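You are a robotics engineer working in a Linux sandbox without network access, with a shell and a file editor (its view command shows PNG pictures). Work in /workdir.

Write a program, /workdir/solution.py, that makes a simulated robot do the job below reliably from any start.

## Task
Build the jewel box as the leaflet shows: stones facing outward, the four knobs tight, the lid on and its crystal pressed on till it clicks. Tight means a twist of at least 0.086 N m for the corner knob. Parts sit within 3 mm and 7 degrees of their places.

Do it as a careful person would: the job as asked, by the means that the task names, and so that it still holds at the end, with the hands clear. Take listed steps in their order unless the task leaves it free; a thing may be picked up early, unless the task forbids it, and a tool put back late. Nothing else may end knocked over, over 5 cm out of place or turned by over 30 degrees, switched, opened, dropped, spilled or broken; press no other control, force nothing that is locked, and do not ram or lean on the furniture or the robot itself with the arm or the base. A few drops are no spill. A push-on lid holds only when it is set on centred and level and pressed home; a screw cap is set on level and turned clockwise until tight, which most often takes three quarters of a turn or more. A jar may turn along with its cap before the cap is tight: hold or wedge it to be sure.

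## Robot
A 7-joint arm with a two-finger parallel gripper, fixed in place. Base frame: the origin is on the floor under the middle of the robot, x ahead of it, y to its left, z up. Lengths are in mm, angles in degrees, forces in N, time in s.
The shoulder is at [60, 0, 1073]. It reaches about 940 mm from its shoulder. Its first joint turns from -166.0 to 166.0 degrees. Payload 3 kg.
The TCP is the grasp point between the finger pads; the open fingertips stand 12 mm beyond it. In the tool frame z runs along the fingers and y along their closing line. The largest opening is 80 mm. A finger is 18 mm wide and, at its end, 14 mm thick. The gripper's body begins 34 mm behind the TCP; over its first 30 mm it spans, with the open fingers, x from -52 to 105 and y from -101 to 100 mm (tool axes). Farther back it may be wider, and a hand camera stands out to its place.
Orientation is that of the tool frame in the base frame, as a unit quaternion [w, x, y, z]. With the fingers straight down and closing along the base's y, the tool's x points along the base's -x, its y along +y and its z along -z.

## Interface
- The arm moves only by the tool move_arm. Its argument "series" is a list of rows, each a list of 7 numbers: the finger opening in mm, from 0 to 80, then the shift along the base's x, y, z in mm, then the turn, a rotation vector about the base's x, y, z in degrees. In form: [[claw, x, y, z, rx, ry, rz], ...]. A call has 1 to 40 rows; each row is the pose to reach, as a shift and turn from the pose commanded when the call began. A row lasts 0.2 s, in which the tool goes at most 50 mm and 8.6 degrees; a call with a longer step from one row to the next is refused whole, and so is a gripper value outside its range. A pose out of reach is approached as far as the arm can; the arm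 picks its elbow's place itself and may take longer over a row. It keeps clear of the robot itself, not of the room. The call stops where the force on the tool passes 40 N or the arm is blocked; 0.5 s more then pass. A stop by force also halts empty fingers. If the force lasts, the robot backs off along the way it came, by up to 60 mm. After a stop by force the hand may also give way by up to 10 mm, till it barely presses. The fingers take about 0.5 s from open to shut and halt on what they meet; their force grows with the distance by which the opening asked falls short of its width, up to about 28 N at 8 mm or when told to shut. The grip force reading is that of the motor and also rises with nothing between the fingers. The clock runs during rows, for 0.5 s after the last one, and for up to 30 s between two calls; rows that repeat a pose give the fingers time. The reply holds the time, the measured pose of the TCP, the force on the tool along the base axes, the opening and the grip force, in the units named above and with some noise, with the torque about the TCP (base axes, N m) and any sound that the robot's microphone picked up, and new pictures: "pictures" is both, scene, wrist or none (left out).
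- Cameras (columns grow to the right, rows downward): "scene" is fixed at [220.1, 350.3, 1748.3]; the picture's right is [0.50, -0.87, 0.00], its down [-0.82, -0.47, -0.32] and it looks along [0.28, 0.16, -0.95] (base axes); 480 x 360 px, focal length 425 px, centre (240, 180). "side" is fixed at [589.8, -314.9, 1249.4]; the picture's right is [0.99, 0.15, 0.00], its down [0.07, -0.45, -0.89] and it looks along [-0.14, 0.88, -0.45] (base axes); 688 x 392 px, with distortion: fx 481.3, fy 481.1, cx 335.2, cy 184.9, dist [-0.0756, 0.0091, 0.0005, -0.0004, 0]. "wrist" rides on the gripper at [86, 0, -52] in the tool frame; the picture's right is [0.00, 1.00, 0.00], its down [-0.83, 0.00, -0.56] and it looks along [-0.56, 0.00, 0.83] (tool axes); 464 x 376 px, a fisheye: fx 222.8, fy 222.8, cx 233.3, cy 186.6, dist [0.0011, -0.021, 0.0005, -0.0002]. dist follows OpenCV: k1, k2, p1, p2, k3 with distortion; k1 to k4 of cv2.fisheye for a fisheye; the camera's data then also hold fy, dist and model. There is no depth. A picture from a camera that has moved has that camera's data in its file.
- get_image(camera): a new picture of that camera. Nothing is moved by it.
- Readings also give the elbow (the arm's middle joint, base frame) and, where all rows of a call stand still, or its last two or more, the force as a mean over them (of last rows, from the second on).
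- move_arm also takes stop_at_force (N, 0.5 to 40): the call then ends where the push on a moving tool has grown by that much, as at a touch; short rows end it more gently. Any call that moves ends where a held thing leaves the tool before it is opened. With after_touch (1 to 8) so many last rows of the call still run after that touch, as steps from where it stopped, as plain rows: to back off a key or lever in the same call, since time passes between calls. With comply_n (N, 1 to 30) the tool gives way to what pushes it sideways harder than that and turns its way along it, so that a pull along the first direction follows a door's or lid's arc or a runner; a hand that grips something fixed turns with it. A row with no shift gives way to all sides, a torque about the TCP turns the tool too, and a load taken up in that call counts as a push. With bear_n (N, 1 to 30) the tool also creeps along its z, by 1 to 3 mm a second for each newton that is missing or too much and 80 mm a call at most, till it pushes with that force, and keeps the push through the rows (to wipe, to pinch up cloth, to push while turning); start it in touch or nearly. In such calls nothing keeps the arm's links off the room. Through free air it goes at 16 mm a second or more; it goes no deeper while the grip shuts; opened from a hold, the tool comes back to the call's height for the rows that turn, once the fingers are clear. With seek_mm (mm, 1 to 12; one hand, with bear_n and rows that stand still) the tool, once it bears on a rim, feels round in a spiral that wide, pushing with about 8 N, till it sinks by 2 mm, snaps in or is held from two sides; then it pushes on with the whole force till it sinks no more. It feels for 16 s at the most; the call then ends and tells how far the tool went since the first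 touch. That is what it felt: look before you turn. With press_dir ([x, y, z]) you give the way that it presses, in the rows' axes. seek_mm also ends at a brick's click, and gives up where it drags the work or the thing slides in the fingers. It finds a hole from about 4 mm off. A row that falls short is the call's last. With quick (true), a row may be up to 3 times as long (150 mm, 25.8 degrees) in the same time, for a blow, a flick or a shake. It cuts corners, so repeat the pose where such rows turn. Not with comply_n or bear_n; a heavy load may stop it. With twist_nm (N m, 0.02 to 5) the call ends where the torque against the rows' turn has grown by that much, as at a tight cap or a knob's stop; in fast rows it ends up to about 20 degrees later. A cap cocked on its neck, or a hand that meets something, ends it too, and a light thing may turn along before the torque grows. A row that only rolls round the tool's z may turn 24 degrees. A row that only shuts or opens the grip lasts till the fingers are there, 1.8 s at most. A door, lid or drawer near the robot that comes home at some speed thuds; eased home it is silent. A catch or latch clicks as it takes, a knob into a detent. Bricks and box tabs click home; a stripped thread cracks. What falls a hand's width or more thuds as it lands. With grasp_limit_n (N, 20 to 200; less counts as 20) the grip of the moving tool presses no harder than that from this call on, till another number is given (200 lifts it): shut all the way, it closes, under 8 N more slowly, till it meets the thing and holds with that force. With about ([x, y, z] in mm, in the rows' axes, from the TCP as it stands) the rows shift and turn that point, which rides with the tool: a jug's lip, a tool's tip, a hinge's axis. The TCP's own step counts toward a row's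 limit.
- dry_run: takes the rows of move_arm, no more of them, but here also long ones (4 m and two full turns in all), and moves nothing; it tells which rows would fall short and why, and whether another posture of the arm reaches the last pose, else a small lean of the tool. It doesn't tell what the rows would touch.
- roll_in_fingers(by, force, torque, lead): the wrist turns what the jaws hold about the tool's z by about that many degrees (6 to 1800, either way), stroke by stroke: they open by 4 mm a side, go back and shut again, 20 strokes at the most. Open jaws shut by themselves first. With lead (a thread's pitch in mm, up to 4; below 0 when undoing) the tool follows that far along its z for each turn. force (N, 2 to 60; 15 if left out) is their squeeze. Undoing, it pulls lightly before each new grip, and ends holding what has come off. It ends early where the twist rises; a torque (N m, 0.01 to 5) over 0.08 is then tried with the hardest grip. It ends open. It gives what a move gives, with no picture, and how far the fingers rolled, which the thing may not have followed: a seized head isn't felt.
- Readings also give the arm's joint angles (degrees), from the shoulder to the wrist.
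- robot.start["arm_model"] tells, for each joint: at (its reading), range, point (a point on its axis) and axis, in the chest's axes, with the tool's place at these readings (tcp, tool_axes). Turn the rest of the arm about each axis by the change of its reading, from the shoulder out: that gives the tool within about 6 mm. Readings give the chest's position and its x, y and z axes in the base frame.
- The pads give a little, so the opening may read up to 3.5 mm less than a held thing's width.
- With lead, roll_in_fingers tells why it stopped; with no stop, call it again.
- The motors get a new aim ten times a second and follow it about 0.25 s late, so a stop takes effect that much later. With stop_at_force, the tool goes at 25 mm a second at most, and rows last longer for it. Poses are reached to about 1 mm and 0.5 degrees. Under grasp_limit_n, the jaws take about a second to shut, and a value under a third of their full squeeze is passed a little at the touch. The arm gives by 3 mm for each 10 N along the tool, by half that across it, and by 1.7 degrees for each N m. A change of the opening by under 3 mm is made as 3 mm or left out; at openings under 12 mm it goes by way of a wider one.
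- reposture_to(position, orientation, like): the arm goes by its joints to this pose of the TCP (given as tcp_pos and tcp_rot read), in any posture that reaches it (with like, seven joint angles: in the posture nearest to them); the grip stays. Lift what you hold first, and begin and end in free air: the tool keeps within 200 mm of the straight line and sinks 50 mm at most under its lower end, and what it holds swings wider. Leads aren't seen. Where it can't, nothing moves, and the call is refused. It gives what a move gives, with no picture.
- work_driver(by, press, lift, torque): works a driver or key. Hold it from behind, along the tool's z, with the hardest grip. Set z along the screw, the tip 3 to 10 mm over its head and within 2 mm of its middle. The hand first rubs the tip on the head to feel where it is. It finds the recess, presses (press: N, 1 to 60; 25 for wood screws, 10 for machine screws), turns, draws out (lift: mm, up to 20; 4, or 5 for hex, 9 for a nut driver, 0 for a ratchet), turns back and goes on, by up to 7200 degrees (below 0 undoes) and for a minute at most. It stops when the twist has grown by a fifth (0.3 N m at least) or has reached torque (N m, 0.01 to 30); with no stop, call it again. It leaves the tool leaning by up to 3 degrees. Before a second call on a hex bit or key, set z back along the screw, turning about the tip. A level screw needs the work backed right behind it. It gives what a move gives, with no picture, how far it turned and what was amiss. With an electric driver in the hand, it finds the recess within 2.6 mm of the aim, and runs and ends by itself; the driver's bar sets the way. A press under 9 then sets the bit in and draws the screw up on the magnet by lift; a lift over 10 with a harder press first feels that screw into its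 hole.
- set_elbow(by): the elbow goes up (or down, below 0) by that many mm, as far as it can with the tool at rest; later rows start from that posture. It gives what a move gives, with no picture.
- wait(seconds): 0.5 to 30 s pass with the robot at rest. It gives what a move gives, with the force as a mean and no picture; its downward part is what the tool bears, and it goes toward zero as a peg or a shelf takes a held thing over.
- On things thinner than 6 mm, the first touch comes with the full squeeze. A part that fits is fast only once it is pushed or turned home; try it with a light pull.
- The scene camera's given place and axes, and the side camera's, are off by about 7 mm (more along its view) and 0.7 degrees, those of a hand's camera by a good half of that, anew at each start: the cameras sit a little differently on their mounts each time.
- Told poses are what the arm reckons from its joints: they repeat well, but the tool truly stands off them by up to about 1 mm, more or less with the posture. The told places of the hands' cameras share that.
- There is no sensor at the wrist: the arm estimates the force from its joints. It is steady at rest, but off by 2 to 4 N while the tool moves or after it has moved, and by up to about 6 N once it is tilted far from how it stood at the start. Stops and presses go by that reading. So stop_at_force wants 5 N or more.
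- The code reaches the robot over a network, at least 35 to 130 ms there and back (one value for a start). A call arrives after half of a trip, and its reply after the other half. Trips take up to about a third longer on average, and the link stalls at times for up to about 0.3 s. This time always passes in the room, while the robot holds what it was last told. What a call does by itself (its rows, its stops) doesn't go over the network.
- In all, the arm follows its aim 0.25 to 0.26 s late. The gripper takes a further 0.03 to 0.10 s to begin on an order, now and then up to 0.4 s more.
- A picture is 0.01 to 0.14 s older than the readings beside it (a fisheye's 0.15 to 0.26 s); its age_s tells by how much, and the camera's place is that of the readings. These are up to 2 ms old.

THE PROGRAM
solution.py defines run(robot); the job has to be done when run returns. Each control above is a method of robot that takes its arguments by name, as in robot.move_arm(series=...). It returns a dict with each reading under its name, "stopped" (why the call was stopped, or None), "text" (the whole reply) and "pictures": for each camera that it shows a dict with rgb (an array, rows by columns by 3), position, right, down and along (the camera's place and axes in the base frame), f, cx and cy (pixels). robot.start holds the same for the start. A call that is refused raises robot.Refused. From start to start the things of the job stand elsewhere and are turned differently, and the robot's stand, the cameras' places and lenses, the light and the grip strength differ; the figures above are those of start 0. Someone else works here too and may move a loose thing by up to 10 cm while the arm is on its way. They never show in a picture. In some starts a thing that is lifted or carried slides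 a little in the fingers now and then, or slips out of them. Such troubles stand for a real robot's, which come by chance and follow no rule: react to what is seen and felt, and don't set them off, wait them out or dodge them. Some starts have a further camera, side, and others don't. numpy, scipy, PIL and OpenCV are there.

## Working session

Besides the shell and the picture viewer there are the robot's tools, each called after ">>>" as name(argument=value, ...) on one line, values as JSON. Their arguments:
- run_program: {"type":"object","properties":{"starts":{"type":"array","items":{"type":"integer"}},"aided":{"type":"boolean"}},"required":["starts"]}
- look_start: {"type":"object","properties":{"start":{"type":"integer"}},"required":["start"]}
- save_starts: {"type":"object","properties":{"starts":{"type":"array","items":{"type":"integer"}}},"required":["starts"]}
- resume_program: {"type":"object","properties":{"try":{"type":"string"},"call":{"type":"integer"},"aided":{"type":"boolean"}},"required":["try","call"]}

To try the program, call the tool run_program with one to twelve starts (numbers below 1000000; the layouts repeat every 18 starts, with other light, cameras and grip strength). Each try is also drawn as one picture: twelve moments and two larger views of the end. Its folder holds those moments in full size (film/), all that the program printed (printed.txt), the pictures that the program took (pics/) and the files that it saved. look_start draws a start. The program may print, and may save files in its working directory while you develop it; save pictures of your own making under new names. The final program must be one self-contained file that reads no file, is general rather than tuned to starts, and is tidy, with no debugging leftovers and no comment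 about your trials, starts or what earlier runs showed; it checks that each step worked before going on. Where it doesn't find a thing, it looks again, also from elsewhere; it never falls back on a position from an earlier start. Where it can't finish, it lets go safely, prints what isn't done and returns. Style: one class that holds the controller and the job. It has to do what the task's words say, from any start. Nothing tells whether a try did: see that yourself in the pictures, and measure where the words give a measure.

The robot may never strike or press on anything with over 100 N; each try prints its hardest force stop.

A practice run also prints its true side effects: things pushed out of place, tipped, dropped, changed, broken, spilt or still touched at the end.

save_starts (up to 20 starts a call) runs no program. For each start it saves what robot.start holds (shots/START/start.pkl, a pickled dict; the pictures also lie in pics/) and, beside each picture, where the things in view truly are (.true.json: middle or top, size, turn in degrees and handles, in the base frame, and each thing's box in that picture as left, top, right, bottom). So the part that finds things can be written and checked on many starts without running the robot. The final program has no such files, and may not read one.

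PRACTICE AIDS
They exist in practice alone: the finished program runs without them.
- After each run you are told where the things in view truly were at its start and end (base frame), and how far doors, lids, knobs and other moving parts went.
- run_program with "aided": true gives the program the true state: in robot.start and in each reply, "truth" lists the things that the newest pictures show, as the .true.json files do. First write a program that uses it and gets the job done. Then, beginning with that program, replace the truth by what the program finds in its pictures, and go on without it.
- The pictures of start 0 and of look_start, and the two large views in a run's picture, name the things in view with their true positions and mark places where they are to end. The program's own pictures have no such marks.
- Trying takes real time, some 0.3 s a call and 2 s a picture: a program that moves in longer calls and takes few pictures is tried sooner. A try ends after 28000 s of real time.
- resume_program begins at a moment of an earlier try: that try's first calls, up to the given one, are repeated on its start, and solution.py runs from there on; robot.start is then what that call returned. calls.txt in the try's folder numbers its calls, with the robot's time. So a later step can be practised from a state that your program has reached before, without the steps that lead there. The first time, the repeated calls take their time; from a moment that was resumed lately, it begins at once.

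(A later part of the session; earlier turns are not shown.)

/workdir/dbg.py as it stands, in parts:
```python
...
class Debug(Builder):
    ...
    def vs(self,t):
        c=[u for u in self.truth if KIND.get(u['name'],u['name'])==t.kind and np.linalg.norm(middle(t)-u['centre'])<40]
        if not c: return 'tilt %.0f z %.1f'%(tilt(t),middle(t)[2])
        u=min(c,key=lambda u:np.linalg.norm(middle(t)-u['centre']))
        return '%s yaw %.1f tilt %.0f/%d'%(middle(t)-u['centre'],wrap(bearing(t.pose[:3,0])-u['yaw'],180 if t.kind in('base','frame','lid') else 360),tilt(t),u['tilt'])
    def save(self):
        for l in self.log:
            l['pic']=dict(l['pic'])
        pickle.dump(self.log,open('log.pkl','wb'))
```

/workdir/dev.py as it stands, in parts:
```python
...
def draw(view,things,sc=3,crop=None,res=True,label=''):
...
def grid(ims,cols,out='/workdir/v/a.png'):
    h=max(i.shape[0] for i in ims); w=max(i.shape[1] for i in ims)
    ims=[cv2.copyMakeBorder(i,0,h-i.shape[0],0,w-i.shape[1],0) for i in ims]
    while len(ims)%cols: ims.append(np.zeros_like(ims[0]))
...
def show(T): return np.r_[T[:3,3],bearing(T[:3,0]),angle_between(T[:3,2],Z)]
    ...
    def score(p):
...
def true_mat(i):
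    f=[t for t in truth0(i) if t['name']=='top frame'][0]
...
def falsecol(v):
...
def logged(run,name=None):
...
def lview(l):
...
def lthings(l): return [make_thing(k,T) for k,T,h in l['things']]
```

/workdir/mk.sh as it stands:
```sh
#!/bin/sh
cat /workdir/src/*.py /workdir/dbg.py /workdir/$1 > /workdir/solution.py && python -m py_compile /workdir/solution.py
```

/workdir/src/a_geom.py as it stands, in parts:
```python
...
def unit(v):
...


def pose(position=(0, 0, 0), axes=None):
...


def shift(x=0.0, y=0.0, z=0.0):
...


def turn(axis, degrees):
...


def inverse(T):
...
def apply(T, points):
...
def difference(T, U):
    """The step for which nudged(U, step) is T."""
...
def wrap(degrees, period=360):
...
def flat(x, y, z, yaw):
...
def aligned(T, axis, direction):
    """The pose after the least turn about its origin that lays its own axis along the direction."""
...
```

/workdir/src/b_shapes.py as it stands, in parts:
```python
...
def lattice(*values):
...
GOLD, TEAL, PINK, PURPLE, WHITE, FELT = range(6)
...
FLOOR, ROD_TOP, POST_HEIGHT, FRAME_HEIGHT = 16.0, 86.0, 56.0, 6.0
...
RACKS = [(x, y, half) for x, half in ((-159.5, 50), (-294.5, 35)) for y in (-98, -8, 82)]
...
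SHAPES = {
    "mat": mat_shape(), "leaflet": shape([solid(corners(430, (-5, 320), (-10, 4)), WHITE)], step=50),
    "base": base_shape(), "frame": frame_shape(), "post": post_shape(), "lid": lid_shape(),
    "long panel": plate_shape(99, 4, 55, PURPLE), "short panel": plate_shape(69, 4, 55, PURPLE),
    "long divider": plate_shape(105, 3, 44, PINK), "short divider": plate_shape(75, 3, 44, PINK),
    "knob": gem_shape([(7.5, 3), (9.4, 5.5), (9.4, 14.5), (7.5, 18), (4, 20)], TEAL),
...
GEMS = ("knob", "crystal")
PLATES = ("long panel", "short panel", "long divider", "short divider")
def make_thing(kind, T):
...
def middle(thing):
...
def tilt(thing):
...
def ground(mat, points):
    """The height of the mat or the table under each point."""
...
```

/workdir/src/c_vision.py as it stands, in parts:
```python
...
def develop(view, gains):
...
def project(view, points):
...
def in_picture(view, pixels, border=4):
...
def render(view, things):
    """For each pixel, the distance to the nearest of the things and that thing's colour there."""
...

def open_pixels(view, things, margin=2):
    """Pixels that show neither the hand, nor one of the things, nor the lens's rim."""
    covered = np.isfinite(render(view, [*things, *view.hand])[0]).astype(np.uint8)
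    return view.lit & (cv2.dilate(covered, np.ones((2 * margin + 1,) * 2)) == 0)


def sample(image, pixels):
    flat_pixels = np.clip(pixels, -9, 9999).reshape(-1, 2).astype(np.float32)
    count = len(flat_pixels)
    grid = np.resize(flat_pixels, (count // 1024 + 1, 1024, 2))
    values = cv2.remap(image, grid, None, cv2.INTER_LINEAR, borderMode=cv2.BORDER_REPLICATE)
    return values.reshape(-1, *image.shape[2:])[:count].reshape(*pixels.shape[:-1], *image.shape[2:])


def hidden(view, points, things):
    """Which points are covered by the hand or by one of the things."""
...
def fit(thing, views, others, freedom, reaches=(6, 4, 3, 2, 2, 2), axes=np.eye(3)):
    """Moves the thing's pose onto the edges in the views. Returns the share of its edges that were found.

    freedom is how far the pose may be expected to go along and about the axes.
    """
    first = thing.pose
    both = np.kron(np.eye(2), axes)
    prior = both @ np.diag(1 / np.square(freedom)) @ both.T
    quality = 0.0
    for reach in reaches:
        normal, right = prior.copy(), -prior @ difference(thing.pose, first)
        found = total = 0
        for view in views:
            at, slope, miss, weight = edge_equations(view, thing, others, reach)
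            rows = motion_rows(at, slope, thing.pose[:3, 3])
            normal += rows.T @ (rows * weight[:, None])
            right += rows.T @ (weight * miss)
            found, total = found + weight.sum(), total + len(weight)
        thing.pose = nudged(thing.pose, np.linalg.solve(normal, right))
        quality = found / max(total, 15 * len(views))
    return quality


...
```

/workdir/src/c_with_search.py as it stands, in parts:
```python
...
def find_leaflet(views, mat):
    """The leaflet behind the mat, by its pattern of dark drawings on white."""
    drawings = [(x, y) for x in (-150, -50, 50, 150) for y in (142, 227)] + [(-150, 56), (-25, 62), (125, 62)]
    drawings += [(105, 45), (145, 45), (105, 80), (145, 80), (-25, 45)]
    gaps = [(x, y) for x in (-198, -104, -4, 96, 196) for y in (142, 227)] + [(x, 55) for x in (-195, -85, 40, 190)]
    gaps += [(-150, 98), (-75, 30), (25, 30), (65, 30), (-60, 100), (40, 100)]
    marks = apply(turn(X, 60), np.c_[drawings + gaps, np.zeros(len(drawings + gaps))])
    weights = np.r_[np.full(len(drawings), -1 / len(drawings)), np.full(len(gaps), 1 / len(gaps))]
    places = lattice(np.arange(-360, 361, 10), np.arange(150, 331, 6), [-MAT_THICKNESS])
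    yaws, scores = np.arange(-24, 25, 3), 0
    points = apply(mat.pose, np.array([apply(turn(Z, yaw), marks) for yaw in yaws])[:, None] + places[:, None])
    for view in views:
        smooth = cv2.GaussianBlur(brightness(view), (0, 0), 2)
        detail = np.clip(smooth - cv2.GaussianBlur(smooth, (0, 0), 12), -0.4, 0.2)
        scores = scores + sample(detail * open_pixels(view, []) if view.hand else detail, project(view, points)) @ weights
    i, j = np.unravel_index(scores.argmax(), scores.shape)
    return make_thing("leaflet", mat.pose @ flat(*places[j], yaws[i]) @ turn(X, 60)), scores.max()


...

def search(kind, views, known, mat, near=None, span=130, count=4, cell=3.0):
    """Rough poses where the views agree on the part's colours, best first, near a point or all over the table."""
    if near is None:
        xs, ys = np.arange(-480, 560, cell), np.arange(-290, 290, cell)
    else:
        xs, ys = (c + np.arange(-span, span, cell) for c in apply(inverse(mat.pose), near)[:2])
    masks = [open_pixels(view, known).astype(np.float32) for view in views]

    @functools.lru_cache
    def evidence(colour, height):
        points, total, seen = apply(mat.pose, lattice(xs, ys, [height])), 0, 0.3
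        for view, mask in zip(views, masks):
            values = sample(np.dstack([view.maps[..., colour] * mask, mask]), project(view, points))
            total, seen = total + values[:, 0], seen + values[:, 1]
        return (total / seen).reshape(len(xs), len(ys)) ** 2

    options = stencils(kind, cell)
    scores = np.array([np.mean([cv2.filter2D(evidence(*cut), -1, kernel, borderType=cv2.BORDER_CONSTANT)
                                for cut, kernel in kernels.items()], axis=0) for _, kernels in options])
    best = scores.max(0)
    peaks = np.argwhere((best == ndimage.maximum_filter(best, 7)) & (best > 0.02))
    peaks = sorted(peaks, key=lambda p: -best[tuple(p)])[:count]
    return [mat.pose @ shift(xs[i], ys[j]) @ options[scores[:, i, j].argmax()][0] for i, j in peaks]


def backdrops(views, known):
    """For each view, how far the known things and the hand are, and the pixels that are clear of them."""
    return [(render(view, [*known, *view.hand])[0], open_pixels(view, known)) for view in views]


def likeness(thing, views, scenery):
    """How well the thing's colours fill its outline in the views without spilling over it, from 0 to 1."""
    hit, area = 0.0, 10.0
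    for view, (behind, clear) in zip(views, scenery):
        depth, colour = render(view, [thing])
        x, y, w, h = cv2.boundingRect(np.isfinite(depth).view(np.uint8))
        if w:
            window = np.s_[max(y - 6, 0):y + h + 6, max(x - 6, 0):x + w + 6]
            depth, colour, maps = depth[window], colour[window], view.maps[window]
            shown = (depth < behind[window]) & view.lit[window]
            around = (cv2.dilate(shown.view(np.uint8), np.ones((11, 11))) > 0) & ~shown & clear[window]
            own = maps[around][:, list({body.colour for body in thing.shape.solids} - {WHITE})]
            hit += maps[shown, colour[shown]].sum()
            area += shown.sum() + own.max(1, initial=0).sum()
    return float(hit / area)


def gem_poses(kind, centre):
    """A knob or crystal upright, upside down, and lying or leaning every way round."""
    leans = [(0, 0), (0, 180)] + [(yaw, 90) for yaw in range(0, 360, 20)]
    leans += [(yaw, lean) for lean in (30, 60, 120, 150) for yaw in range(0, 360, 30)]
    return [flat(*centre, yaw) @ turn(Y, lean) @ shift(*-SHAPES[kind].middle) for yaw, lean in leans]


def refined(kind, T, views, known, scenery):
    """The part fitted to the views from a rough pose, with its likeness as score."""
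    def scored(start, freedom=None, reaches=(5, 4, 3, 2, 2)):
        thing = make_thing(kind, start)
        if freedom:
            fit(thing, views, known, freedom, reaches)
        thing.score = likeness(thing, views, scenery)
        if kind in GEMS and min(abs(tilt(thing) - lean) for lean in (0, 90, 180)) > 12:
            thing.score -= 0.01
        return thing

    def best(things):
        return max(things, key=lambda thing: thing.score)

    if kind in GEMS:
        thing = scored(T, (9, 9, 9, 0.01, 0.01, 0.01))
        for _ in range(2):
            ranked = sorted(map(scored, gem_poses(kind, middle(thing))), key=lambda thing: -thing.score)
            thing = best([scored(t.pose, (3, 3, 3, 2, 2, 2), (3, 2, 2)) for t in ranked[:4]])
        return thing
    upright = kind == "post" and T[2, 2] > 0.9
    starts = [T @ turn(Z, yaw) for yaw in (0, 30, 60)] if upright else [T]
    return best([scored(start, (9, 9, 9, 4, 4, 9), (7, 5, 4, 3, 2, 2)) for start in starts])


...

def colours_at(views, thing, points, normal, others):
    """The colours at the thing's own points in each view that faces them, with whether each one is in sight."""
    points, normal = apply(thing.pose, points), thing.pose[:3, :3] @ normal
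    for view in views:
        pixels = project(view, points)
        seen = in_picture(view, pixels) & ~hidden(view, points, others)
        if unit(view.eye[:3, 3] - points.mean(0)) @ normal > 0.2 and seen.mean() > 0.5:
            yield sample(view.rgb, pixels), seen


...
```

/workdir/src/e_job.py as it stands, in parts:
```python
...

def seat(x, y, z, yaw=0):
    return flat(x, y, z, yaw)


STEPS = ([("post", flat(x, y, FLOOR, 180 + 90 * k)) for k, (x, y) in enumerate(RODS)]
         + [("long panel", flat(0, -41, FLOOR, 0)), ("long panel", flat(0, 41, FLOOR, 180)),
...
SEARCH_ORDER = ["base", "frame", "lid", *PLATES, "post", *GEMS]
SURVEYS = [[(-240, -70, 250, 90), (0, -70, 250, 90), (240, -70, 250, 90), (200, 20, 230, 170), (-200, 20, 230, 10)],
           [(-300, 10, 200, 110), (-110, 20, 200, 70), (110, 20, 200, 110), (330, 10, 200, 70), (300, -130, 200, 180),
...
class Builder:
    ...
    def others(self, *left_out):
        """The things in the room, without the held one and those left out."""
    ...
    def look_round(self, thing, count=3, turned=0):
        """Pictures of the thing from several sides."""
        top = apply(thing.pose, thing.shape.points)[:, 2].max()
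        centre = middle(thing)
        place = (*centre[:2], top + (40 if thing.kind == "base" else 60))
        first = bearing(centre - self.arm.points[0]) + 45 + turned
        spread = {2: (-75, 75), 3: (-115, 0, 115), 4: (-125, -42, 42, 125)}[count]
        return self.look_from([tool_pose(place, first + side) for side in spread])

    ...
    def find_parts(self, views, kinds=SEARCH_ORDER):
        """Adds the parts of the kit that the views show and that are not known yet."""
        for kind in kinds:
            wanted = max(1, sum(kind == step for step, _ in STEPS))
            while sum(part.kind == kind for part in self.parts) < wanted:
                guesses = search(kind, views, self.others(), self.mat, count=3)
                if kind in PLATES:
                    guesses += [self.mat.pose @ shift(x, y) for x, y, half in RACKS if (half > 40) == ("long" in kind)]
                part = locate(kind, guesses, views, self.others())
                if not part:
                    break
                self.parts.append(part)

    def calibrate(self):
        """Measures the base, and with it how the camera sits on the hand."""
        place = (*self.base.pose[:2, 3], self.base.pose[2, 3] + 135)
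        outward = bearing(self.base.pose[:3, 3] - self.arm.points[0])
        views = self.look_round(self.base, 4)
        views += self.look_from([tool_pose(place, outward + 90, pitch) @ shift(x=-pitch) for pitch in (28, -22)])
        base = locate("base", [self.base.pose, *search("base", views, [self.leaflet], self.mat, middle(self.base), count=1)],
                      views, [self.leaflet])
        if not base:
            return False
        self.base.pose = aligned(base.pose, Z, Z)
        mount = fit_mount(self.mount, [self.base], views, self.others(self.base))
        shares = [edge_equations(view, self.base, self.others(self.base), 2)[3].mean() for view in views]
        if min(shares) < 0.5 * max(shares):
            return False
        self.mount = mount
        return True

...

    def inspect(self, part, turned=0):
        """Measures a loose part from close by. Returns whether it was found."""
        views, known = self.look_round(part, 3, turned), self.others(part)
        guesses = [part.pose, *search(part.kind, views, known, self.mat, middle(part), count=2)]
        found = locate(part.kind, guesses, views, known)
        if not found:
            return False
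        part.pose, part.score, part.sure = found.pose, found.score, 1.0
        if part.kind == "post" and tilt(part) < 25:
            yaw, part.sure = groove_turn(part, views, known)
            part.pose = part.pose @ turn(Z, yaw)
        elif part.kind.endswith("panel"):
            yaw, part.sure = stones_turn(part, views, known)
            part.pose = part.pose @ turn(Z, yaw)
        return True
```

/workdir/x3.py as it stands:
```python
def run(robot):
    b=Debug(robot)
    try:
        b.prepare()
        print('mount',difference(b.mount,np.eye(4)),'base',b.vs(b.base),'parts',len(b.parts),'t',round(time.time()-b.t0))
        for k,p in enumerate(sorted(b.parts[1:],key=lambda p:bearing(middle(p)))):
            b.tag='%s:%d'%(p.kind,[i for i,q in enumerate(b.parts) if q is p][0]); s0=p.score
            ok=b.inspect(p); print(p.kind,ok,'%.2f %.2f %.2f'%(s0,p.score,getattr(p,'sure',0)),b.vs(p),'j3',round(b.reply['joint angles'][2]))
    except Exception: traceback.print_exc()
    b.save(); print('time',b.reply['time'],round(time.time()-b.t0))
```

View /workdir/v/a.png

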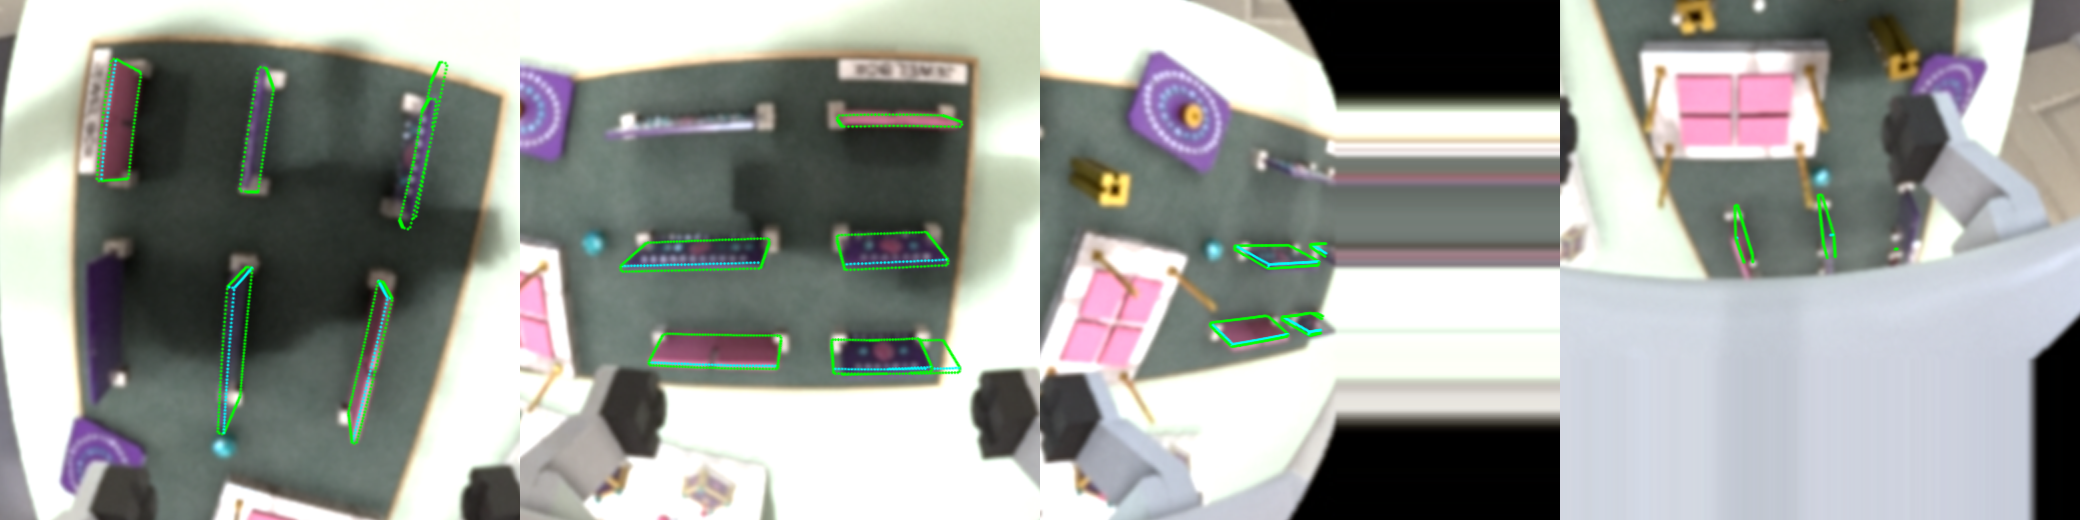

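```bash
cd /workdir && python - <<'E'
s=open('src/c_with_search.py').read()
a=s.index("def refined"); b=s.index("def colours_at")
s=s[:a]+'''LEVEL, ANY_WAY = (9, 9, 0.01, 0.01, 0.01, 9), (9, 9, 9, 4, 4, 9)


def rested(kind, T, mat):
    """The nearest pose in which the part rests level on the mat or table, or the frame on its bars."""
    form = SHAPES[kind]
    down = max(np.vstack([np.eye(3), -np.eye(3)]), key=lambda axis: T[2, :3] @ axis)
    T = aligned(T @ shift(*form.middle), down, Z) @ shift(*-form.middle)
    above = apply(T, form.points)[:, 2].min() - ground(mat, apply(T, form.middle))
    return shift(z=(12 if kind == "frame" and above > 6 else 0) - above) @ T


def best_of(things):
    return max(things, key=lambda thing: thing.score, default=None)


def scored(kind, T, scene, freedom=None, reaches=(7, 5, 4, 3, 2, 2), doubt=0.0):
    """The part fitted to a scene's views from a rough pose, with its likeness less the doubt as score."""
    thing = make_thing(kind, T)
    if freedom:
        fit(thing, scene.views, scene.known, freedom, reaches)
    thing.score = likeness(thing, scene) - doubt
    return thing


def refined(kind, T, scene, mat):
    """The part's most likely pose near a rough one; resting level counts as likelier than leaning."""
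    if kind in GEMS:
        thing = scored(kind, T, scene, (9, 9, 9, 0.01, 0.01, 0.01))
        for _ in range(2):
            ways = [scored(kind, U, scene, doubt=doubt) for U, doubt in gem_poses(kind, middle(thing))]
            ways.sort(key=lambda way: -way.score)
            thing = best_of([scored(kind, way.pose, scene, (3, 3, 3, 0.01, 0.01, 3), (3, 2, 2),
                                    0.01 * (abs(wrap(tilt(way), 90)) > 5)) for way in ways[:4]])
        return thing
    starts = [T @ turn(Z, yaw) for yaw in (0, 30, 60)] if kind == "post" and abs(T[2, 2]) > 0.9 else [T]
    level = best_of([scored(kind, rested(kind, U, mat), scene, LEVEL) for U in starts])
    return best_of([level, *(scored(kind, U, scene, ANY_WAY, doubt=0.025) for U in (level.pose, T))])


def locate(kind, guesses, views, known, mat):
    """The part at the best of the guessed poses, or None where the views show none like it."""
    scene = make_scene(views, known)
    best = best_of([refined(kind, T, scene, mat) for T in guesses])
    return best if best and best.score > 0.25 else None


'''+s[b:]
s=s.replace('''    return [flat(*centre, yaw) @ turn(Y, lean) @ shift(*-SHAPES[kind].middle) for yaw, lean in leans]''','''    return [(flat(*centre, yaw) @ turn(Y, lean) @ shift(*-SHAPES[kind].middle), 0.01 * (lean % 90 > 0))
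            for yaw, lean in leans]''')
s=s.replace('''def backdrops(views, known):
    """For each view, how far the known things and the hand are, and the pixels that are clear of them."""
    return [(render(view, [*known, *view.hand])[0], open_pixels(view, known)) for view in views]
''','''def make_scene(views, known):
    """Views with, for each, how far the known things and the hand are, and the pixels that are clear of them."""
    depths = [render(view, [*known, *view.hand])[0] for view in views]
    clear = [view.lit & ~ndimage.maximum_filter(np.isfinite(depth), 5) for view, depth in zip(views, depths)]
    return Record(views=views, known=known, depths=depths, clear=clear)
''')
s=s.replace("def likeness(thing, views, scenery):","def likeness(thing, scene):").replace("for view, (behind, clear) in zip(views, scenery):","for view, behind, clear in zip(scene.views, scene.depths, scene.clear):")
s=s.replace("def search(kind, views, known, mat,","def search(kind, scene, mat,").replace('''    masks = [open_pixels(view, known).astype(np.float32) for view in views]
''','''    masks = [clear.astype(np.float32) for clear in scene.clear]
''').replace("for view, mask in zip(views, masks):","for view, mask in zip(scene.views, masks):")
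s=s.replace('''def locate(kind, guesses, views, known, mat):''','''def locate(kind, guesses, scene, mat):''').replace('''    scene = make_scene(views, known)
    best = best_of([refined''','''    best = best_of([refined''')
s=s.replace('''    for view in views:
        smooth =''','''    for view in views:
        clear = make_scene([view], []).clear[0] if view.hand else 1
        smooth =''').replace("sample(detail * open_pixels(view, []) if view.hand else detail, project","sample(detail * clear, project")
a=s.index("def colours_at")
s=s[:a]+'''def facing(scene, thing, points, normal):
    """The views that face some points of the thing unhindered, each with the pixels of those points."""
    points, normal = apply(thing.pose, points), thing.pose[:3, :3] @ normal
    for view in scene.views:
        pixels = project(view, points)
        seen = in_picture(view, pixels) & ~hidden(view, points, scene.known)
        if unit(view.eye[:3, 3] - points.mean(0)) @ normal > 0.2 and seen.mean() > 0.7:
            yield view, pixels


def groove_turn(post, scene):
    """By how much to turn an upright post's pose so that its grooves lie toward +x and +y; None if unclear."""
    notches = []
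    for yaw in range(0, 360, 90):
        points = apply(flat(0, 0, POST_HEIGHT, yaw), lattice([7.2, 8.4], [-6.2, 0, 6.2], [0]))
        contrasts = []
        for view, pixels in facing(scene, post, points, Z):
            left, centre, right = sample(view.rgb, pixels).reshape(2, 3, 3).mean(0)
            change = min(np.linalg.norm(centre - left), np.linalg.norm(centre - right))
            contrasts.append(change / (np.linalg.norm(left + right) / 2 + 0.05))
        notches.append(np.mean(contrasts or [0]))
    pairs = np.array(notches) + np.roll(notches, -1)
    return 90 * pairs.argmax() if np.diff(np.sort(pairs))[-1] > 0.1 else None


def stones_turn(panel, scene):
    """By how much to turn a panel's pose so that its pink middle stone faces -y; None if unclear."""
    votes = [-side * (sample(view.maps, pixels)[:, PINK].mean() - 0.25) for side in (-1, 1)
             for view, pixels in facing(scene, panel, lattice([-4, 0, 4], [3 * side], [25, 28, 31]), side * Y)]
    return 180 * (sum(votes) < 0) if abs(sum(votes)) > 0.2 else None
'''
open('src/c_with_search.py','w').write(s)
s=open('src/c_vision.py').read()
a=s.index("def open_pixels"); b=s.index("def sample(")
s=s[:a]+s[b:]
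open('src/c_vision.py','w').write(s)

s=open('src/e_job.py').read()
s=s.replace('''def seat(x, y, z, yaw=0):
    return flat(x, y, z, yaw)


''','')
s=s.replace("SURVEYS = [[(-240, -70, 250, 90), (0, -70, 250, 90), (240, -70, 250, 90), (200, 20, 230, 170), (-200, 20, 230, 10)],",
"SURVEYS = [[(-240, -120, 240, 90), (0, -40, 240, 90), (240, -70, 240, 90), (200, 20, 220, 170), (-200, 20, 220, 10),\n            (20, -80, 220, 265)],")
s=s.replace('''                guesses = search(kind, views, self.others(), self.mat, count=3)
                if kind in PLATES:
                    guesses += [self.mat.pose @ shift(x, y) for x, y, half in RACKS if (half > 40) == ("long" in kind)]
                part = locate(kind, guesses, views, self.others())
''','''                scene = make_scene(views, self.others())
                racks = [self.mat.pose @ shift(x, y) for x, y, half in RACKS if (half > 40) == ("long" in kind)]
                part = (locate(kind, racks * (kind in PLATES), scene, self.mat)
                        or locate(kind, search(kind, scene, self.mat, count=3), scene, self.mat))
''')
s=s.replace('''        base = locate("base", [self.base.pose, *search("base", views, [self.leaflet], self.mat, middle(self.base), count=1)],
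                      views, [self.leaflet])
        if not base:
            return False
        self.base.pose = aligned(base.pose, Z, Z)
''','''        if not self.remeasure(self.base, views):
            return False
        self.base.pose = aligned(self.base.pose, Z, Z)
''')
a=s.index("    def inspect(")
s=s[:a]+'''    def remeasure(self, part, views):
        """Finds a loose part in close views, near where it was. Returns whether its pose is now clear."""
        scene = make_scene(views, self.others(part))
        found = locate(part.kind, [part.pose], scene, self.mat)
        if not found or found.score < 0.65:
            guesses = search(part.kind, scene, self.mat, middle(part), count=2)
            found = best_of(filter(None, [found, locate(part.kind, guesses, scene, self.mat)]))
        if not found:
            return False
        part.pose, part.score, yaw = found.pose, found.score, 0
        if part.kind == "post" and tilt(part) < 25:
            yaw = groove_turn(part, scene)
        elif part.kind.endswith("panel") and tilt(part) < 25:
            yaw = stones_turn(part, scene)
        part.pose = part.pose @ turn(Z, yaw or 0)
        return yaw is not None

    def inspect(self, part, turned=0):
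        return self.remeasure(part, self.look_round(part, 3, turned))
'''
s=s.replace("+ 45 + turned","+ 55 + turned").replace("3: (-115, 0, 115)","3: (-120, 0, 120)").replace("4: (-125, -42, 42, 125)","4: (-135, -45, 45, 130)")
open('src/e_job.py','w').write(s)
s=open('x3.py').read()
s=s.replace("ok=b.inspect(p); print(p.kind,ok,'%.2f %.2f %.2f'%(s0,p.score,getattr(p,'sure',0)),b.vs(p),'j3',round(b.reply['joint angles'][2]))","d=middle(p); ok=b.inspect(p); out.write(' '.join(map(str,(p.kind,ok,'%.2f %.2f moved %.0f'%(s0,p.score,np.linalg.norm(d-middle(p))),b.vs(p),'loc',apply(inverse(b.mat.pose),middle(p))[:2])))+'\\n')")
s=s.replace("    b=Debug(robot)\n","    b=Debug(robot); out=open('out.txt','w')\n").replace("b.save();","b.save(); out.close();")
open('x3.py','w').write(s)
E
sh mk.sh x3.py
```

```text
(no output)
```

>>> run_program(starts=[2,7,13,16], aided=true)

```text
start 2: the program ran to its end; ended at 94 s after 26 calls; force stops 0; side effects: none; picture: runs/009_start2/film.png
truly, at the start (base frame, mm): marble base middle [321.0, 473.0, 791.0], turned -44.0 degrees; corner post middle [468.0, 114.0, 776.0], turned -144.0 degrees; corner post middle [440.0, 316.0, 776.0], turned -111.0 degrees; corner post middle [473.0, 405.0, 776.0], turned -141.0 degrees; corner post middle [460.0, 165.0, 776.0], turned 49.0 degrees; long panel middle [84.0, 465.0, 776.0], turned -44.0 degrees; short panel middle [50.0, 624.0, 776.0], turned -44.0 degrees; long panel middle [147.0, 530.0, 776.0], turned -44.0 degrees; short panel middle [112.0, 688.0, 776.0], turned -44.0 degrees; long divider middle [209.0, 595.0, 770.0], turned -44.0 degrees; short divider middle [-13.0, 559.0, 770.0], turned -44.0 degrees; jewel box lid middle [212.0, 324.0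, 762.0], turned 46.0 degrees; top frame middle [528.0, 272.0, 763.0], turned -44.0 degrees; corner knob middle [255.0, 208.0, 749.0], turned -42.0 degrees; corner knob middle [472.0, 462.0, 749.0], turned 150.0 degrees; corner knob middle [319.0, 151.0, 749.0], turned -40.0 degrees
truly, at the end (base frame, mm): marble base middle [321.0, 473.0, 791.0], turned -44.0 degrees; corner post middle [468.0, 114.0, 776.0], turned -144.0 degrees; corner post middle [440.0, 316.0, 776.0], turned -111.0 degrees; corner post middle [473.0, 405.0, 776.0], turned -141.0 degrees; corner post middle [460.0, 165.0, 776.0], turned 49.0 degrees; long panel middle [84.0, 465.0, 776.0], turned -44.0 degrees; short panel middle [50.0, 624.0, 776.0], turned -44.0 degrees; long panel middle [147.0, 530.0, 776.0], turned -44.0 degrees; short panel middle [112.0, 688.0, 776.0], turned -44.0 degrees; long divider middle [209.0, 595.0, 770.0], turned -44.0 degrees; short divider middle [-13.0, 559.0, 770.0], turned -44.0 degrees; jewel box lid middle [212.0, 324.0, 762.0], turned 46.0 degrees; top frame middle [528.0, 272.0, 763.0], turned -44.0 degrees; corner knob middle [255.0, 208.0, 749.0], turned -42.0 degrees; corner knob middle [472.0, 462.0, 749.0], turned 150.0 degrees; corner knob middle [319.0, 151.0, 749.0], turned -40.0 degrees
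mount [ 0.8 -3.1  1.6 -0.3 -0.2  0.3] base [ 0.3 -0.4 -0.4] yaw -0.4 tilt 0/0 parts 18 t 67
Traceback (most recent call last):
  File "solution.py", line 1128, in run
    d=middle(p); ok=b.inspect(p); out.write(' '.join(map(str,(p.kind,ok,'%.2f %.2f moved %.0f'%(s0,p.score,np.linalg.norm(d-middle(p))),b.vs(p),'loc',apply(inverse(b.mat.pose),middle(p))[:2])))+'\n')
                    ~~~~~~~~~^^^
  File "solution.py", line 1095, in inspect
    return self.remeasure(part, self.look_round(part, 3, turned))
                                ~~~~~~~~~~~~~~~^^^^^^^^^^^^^^^^^
  File "solution.py", line 1005, in look_round
    return self.look_from([tool_pose(place, first + side) for side in spread])
           ~~~~~~~~~~~~~~^^^^^^^^^^^^^^^^^^^^^^^^^^^^^^^^^^^^^^^^^^^^^^^^^^^^^
  File "solution.py", line 995, in look_from
    raise Setback("there is no place to look from")
<run_path>.Setback: there is no place to look from
time 94.3 84

start 7: the program ran to its end; ended at 283 s after 89 calls; force stops 0; side effects: none; picture: runs/009_start7/film.png
truly, at the start (base frame, mm): marble base middle [378.0, 626.0, 791.0], turned -45.0 degrees; corner post middle [516.0, 560.0, 776.0], turned -153.0 degrees; corner post middle [603.0, 261.0, 768.0], turned -87.0 degrees; corner post middle [191.0, 644.0, 776.0], turned 125.0 degrees; corner post middle [667.0, 505.0, 750.0], turned 85.0 degrees; long panel middle [141.0, 622.0, 776.0], turned -45.0 degrees; short panel middle [109.0, 781.0, 776.0], turned -45.0 degrees; long panel middle [205.0, 686.0, 776.0], turned -45.0 degrees; short panel middle [173.0, 845.0, 776.0], turned -45.0 degrees; long divider middle [269.0, 750.0, 770.0], turned -45.0 degrees; short divider middle [46.0, 718.0, 770.0], turned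 -45.0 degrees; jewel box lid middle [99.0, 585.0, 760.0], turned -46.0 degrees; top frame middle [582.0, 422.0, 763.0], turned -45.0 degrees; corner knob middle [507.0, 278.0, 758.0], turned 86.0 degrees; corner knob middle [431.0, 235.0, 750.0], turned -20.0 degrees; corner knob middle [285.0, 674.0, 758.0], turned -156.0 degrees
truly, at the end (base frame, mm): marble base middle [378.0, 626.0, 791.0], turned -45.0 degrees; corner post middle [516.0, 560.0, 776.0], turned -153.0 degrees; corner post middle [603.0, 261.0, 768.0], turned -87.0 degrees; corner post middle [191.0, 644.0, 776.0], turned 125.0 degrees; corner post middle [667.0, 505.0, 750.0], turned 85.0 degrees; long panel middle [141.0, 622.0, 776.0], turned -45.0 degrees; short panel middle [109.0, 781.0, 776.0], turned -45.0 degrees; long panel middle [205.0, 686.0, 776.0], turned -45.0 degrees; short panel middle [173.0, 845.0, 776.0], turned -45.0 degrees; long divider middle [269.0, 750.0, 770.0], turned -45.0 degrees; short divider middle [46.0, 718.0, 770.0], turned -45.0 degrees; jewel box lid middle [99.0, 585.0, 760.0], turned -46.0 degrees; top frame middle [582.0, 422.0, 763.0], turned -45.0 degrees; corner knob middle [507.0, 278.0, 758.0], turned 86.0 degrees; corner knob middle [431.0, 235.0, 750.0], turned -20.0 degrees; corner knob middle [285.0, 674.0, 758.0], turned -156.0 degrees
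mount [-4.9  2.3 -0.5  0.2  0.1 -0.2] base [-0.1  0.2  0.1] yaw -0.1 tilt 0/0 parts 18 t 69
time 283.4 184

start 13: the program ran to its end; ended at 307 s after 98 calls; force stops 1, the hardest at 40 N; side effects: none; picture: runs/009_start13/film.png
truly, at the start (base frame, mm): marble base middle [307.0, 555.0, 791.0], turned -45.0 degrees; corner post middle [153.0, 526.0, 776.0], turned 125.0 degrees; corner post middle [403.0, 608.0, 750.0], turned 89.0 degrees; corner post middle [276.0, 712.0, 768.0], turned -18.0 degrees; corner post middle [278.0, 402.0, 776.0], turned -53.0 degrees; long panel middle [71.0, 552.0, 776.0], turned -45.0 degrees; short panel middle [39.0, 711.0, 776.0], turned -45.0 degrees; long panel middle [134.0, 615.0, 776.0], turned -45.0 degrees; short panel middle [102.0, 774.0, 776.0], turned -45.0 degrees; long divider middle [198.0, 679.0, 770.0], turned -45.0 degrees; short divider middle [-25.0, 647.0, 770.0], turned -45.0 degrees; jewel box lid middle [382.0, 204.0, 762.0], turned 40.0 degrees; top frame middle [511.0, 352.0, 763.0], turned -45.0 degrees; corner knob middle [131.0, 477.0, 758.0], turned -146.0 degrees; corner knob middle [201.0, 617.0, 758.0], turned -91.0 degrees; corner knob middle [286.0, 258.0, 750.0], turned -116.0 degrees
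truly, at the end (base frame, mm): marble base middle [311.0, 564.0, 791.0], turned -43.0 degrees; corner post middle [153.0, 528.0, 776.0], turned 125.0 degrees; corner post middle [404.0, 608.0, 750.0], turned 129.0 degrees; corner post middle [277.0, 713.0, 768.0], turned -19.0 degrees; corner post middle [279.0, 404.0, 776.0], turned -53.0 degrees; long panel middle [71.0, 553.0, 776.0], turned -45.0 degrees; short panel middle [39.0, 712.0, 776.0], turned -45.0 degrees; long panel middle [135.0, 617.0, 776.0], turned -45.0 degrees; short panel middle [103.0, 776.0, 776.0], turned -45.0 degrees; long divider middle [198.0, 680.0, 770.0], turned -45.0 degrees; short divider middle [-24.0, 648.0, 770.0], turned -45.0 degrees; jewel box lid middle [383.0, 205.0, 762.0], turned 40.0 degrees; top frame middle [512.0, 353.0, 763.0], turned -45.0 degrees; corner knob middle [132.0, 478.0, 758.0], turned -146.0 degrees; corner knob middle [202.0, 619.0, 758.0], turned -91.0 degrees; corner knob middle [286.0, 258.0, 750.0], turned -116.0 degrees
mount [ 0.2 -0.4  0.3  0.1  0.   0. ] base tilt 0 z 778.2 parts 18 t 139
Traceback (most recent call last):
  File "solution.py", line 1128, in run
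    d=middle(p); ok=b.inspect(p); out.write(' '.join(map(str,(p.kind,ok,'%.2f %.2f moved %.0f'%(s0,p.score,np.linalg.norm(d-middle(p))),b.vs(p),'loc',apply(inverse(b.mat.pose),middle(p))[:2])))+'\n')
                    ~~~~~~~~~^^^
  File "solution.py", line 1095, in inspect
    return self.remeasure(part, self.look_round(part, 3, turned))
                                ~~~~~~~~~~~~~~~^^^^^^^^^^^^^^^^^
  File "solution.py", line 1005, in look_round
    return self.look_from([tool_pose(place, first + side) for side in spread])
           ~~~~~~~~~~~~~~^^^^^^^^^^^^^^^^^^^^^^^^^^^^^^^^^^^^^^^^^^^^^^^^^^^^^
  File "solution.py", line 992, in look_from
    self.travel(places.pop()[1], None if self.held else 80, pictures="wrist")
    ~~~~~~~~~~~^^^^^^^^^^^^^^^^^^^^^^^^^^^^^^^^^^^^^^^^^^^^^^^^^^^^^^^^^^^^^^
  File "solution.py", line 965, in travel
    self.go(path[:-1] or [T], opening, **options)
    ~~~~~~~^^^^^^^^^^^^^^^^^^^^^^^^^^^^^^^^^^^^^^
  File "solution.py", line 923, in go
    self.move([*poses, poses[-1], poses[-1]], opening, **options)
    ~~~~~~~~~^^^^^^^^^^^^^^^^^^^^^^^^^^^^^^^^^^^^^^^^^^^^^^^^^^^^
  File "solution.py", line 918, in move
    raise Setback(f"the arm stopped on its way: {reply['stopped'] or 'out of reach'}")
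<run_path>.Setback: the arm stopped on its way: stopped in row 3: the force on the tool passed its limit at 40 N (the readings are from after the stop); the commanded pose is now the measured one
time 306.8 188

start 16: the program ran to its end; ended at 282 s after 92 calls; force stops 0; side effects: none; picture: runs/009_start16/film.png
truly, at the start (base frame, mm): marble base middle [404.0, 458.0, 791.0], turned -40.0 degrees; corner post middle [560.0, 149.0, 776.0], turned 36.0 degrees; corner post middle [235.0, 426.0, 776.0], turned 45.0 degrees; corner post middle [488.0, 381.0, 776.0], turned -91.0 degrees; corner post middle [330.0, 593.0, 776.0], turned 69.0 degrees; long panel middle [168.0, 434.0, 776.0], turned -40.0 degrees; short panel middle [122.0, 589.0, 776.0], turned -40.0 degrees; long panel middle [226.0, 503.0, 776.0], turned -40.0 degrees; short panel middle [180.0, 658.0, 776.0], turned -40.0 degrees; long divider middle [284.0, 571.0, 770.0], turned -40.0 degrees; short divider middle [65.0, 520.0, 770.0], turned -40.0 degrees; jewel box lid middle [321.0, 372.0, 762.0], turned 131.0 degrees; top frame middle [624.0, 273.0, 763.0], turned -40.0 degrees; corner knob middle [574.0, 399.0, 758.0], turned -135.0 degrees; corner knob middle [593.0, 186.0, 758.0], turned 58.0 degrees; corner knob middle [712.0, 234.0, 750.0], turned 74.0 degrees
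truly, at the end (base frame, mm): marble base middle [404.0, 458.0, 791.0], turned -40.0 degrees; corner post middle [560.0, 149.0, 776.0], turned 36.0 degrees; corner post middle [235.0, 426.0, 776.0], turned 45.0 degrees; corner post middle [488.0, 381.0, 776.0], turned -91.0 degrees; corner post middle [330.0, 593.0, 776.0], turned 69.0 degrees; long panel middle [168.0, 434.0, 776.0], turned -40.0 degrees; short panel middle [122.0, 589.0, 776.0], turned -40.0 degrees; long panel middle [226.0, 503.0, 776.0], turned -40.0 degrees; short panel middle [180.0, 658.0, 776.0], turned -40.0 degrees; long divider middle [284.0, 571.0, 770.0], turned -40.0 degrees; short divider middle [65.0, 520.0, 770.0], turned -40.0 degrees; jewel box lid middle [321.0, 372.0, 762.0], turned 131.0 degrees; top frame middle [624.0, 273.0, 763.0], turned -40.0 degrees; corner knob middle [574.0, 399.0, 758.0], turned -135.0 degrees; corner knob middle [593.0, 186.0, 758.0], turned 58.0 degrees; corner knob middle [712.0, 234.0, 750.0], turned 74.0 degrees
mount [ 1.9  0.1 -3.5 -0.1 -0.3  0.1] base [-0.7 -0.  -0. ] yaw 0.2 tilt 0/0 parts 18 t 65
time 282.1 187
```

```bash
cd /workdir && cat runs/009_start7/out.txt; grep -v knob runs/009_start16/out.txt | cut -c1-100; cat > t9.py <<'E'
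from dev import *
for i in (2,13):
    L=logged('009_start%d'%i); l0=L[-1]; th=lthings(l0); mat=make_thing('mat',l0['mat'])
    print(i,len(L),difference(mat.pose,true_mat(i)),l0['gains'],[(t.kind[:7],*show(inverse(mat.pose)@t.pose).round().astype(int).tolist()) for t in th[:(19 if i==2 else 3)]])
ims=[]
for l in L[1:3]+L[7:8]:
    v=lview(l); develop(v,l0['gains']); ims+=[draw(v,lthings(l)[:2]+[mat],1),falsecol(v)]
grid(ims[0::2]+ims[1::2],3)
E
python t9.py
```

```text
post True 0.54 0.80 moved 26 [-0.5 -0.2  0.2] yaw 1.5 tilt 0/0 loc [417.  -30.2]
knob True 0.75 0.84 moved 2 [-0.   0.4  0.6] yaw -86.9 tilt 0/0 loc [337.  -85.3]
knob True 0.44 0.77 moved 1 [0.4 0.8 0.4] yaw 81.7 tilt 120/117 loc [ 313.7 -168.9]
crystal True 0.66 0.77 moved 1 tilt 0 z 750.9 loc [378.8  66.7]
frame True 0.72 0.88 moved 1 [-0.1  0.4  0.2] yaw 0.1 tilt 0/0 loc [288.2  69.5]
post True 0.71 0.87 moved 1 [-0.6  0.7  0.2] yaw -68.4 tilt 90/90 loc [289.  188.2]
post True 0.73 0.81 moved 1 [0.3 0.1 0.2] yaw -0.3 tilt 0/0 loc [144.4 120.5]
knob True 0.76 0.79 moved 2 tilt 0 z 758.4 loc [ 133.9 -136.6]
knob True 0.72 0.81 moved 2 [-0.4  0.1  0.4] yaw 155.7 tilt 0/0 loc [-100.    37.3]
long divider True 0.86 0.87 moved 1 [-1.1  0.   0.2] yaw 0.0 tilt 0/0 loc [-165.5   79.3]
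long panel True 0.58 0.79 moved 2 [-0.2  0.1 -0.4] yaw 0.1 tilt 0/0 loc [-165.   -10.6]
long panel True 0.56 0.83 moved 4 [-0.4  0.3 -0.6] yaw -0.1 tilt 1/0 loc [-165.3  -10.6]
post True 0.67 0.80 moved 1 [-0.6 -0.4  0.2] yaw 0.6 tilt 0/0 loc [-145.1  -50.8]
short panel True 0.65 0.69 moved 2 [ 0.6  1.7 -1.3] yaw -1.1 tilt 3/0 loc [-300.6   80.9]
short panel True 0.69 0.73 moved 3 [-0.2  0.2 -0.4] yaw -0.3 tilt 0/0 loc [-300.    79.3]
lid True 0.84 0.87 moved 1 [-0.8  0.3  0.4] yaw 0.5 tilt 14/12 loc [-169.  -157.2]
short divider True 0.73 0.90 moved 1 [-0.6 -0.1  0.2] yaw -0.1 tilt 0/0 loc [-300.1 -100.8]
crystal True 0.77 0.70 moved 1 tilt 0 z 759.0 loc [ 299.7 -116.2]
post True 0.68 0.67 moved 1 [-0.7  0.6 -0. ] yaw 1.3 tilt 0/0 loc [318.5 -67. ]
frame True 0.79 0.91 moved 1 [-0.1 -0.3 -0. ] yaw 0.2 tilt 0/0 loc [289.2  68.9]
post True 0.70 0.74 moved 1 [-0.5 -0.4 -0. ] yaw 0.4 tilt 0/0 loc [115.3  64.2]
lid True 0.84 0.91 moved 0 [-0.5 -0.3 -0. ] yaw 0.1 tilt 0/0 loc [ -7.2 -49.6]
post True 0.67 0.78 moved 1 [-0.2 -0.1 -0. ] yaw 1.1 tilt 0/0 loc [-141.9  126. ]
post True 0.70 0.71 moved 1 [-0.5 -0.1 -0. ] yaw 1.3 tilt 0/0 loc [-107.9  -63.2]
long divider True 0.85 0.90 moved 0 [-0.8  0.5 -0. ] yaw 0.1 tilt 0/0 loc [-163.9   79.8]
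long panel True 0.79 0.92 moved 1 [-0.1 -0.1 -0.5] yaw -0.2 tilt 0/0 loc [-164.1  -99.8]
long panel True 0.81 0.82 moved 1 [-0.2 -0.2 -1.4] yaw -0.1 tilt 0/0 loc [-164.2  -99.9]
short panel True 0.82 0.93 moved 1 [-0.1  0.8 -0.5] yaw 0.5 tilt 0/0 loc [-299.2   80.5]
short panel True 0.85 0.91 moved 1 [ 0.1  0.4 -0.5] yaw -0.0 tilt 0/0 loc [-298.7   80.4]
short divider True 0.80 0.90 moved 1 [-0.7  0.6 -0. ] yaw -0.1 tilt 0/0 loc [-299.2  -99.7]
2 18 [ 3.71 -2.28 -0.39  0.    0.   -0.27] [0.94 1.   1.17] [('leaflet', -51, 210, -5, 9, 60), ('base', 1, 70, 0, 0, 0), ('frame', 290, 71, 10, 0, 0), ('lid', 26, -113, 0, 90, 0), ('long pa', -163, -11, 0, 0, 0), ('long pa', -163, -11, 0, 0, 0), ('short p', -300, 86, -2, -2, 8), ('short p', -299, 80, 0, -1, 0), ('long di', -164, 80, 0, 0, 0), ('short d', -299, -101, 0, 0, 0), ('post', 197, 40, 0, 107, 0), ('post', 158, 127, 0, 87, 0), ('post', 316, -54, 0, 4, 0), ('post', 357, -84, 0, -100, 0), ('knob', -62, -120, -2, 44, 0), ('knob', 139, -156, 1, 26, 90), ('knob', 224, -153, 0, 26, 90), ('knob', 118, 158, 0, 27, 90), ('crystal', -15, -25, 0, -15, 30)]
13 64 [  1.59  -3.   -12.82  -0.     0.     0.24] [0.91 1.   1.15] [('leaflet', 42, 192, 1, -6, 60), ('base', 510, 225, 0, 91, 0), ('frame', 294, 72, 13, 0, 2)]
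```

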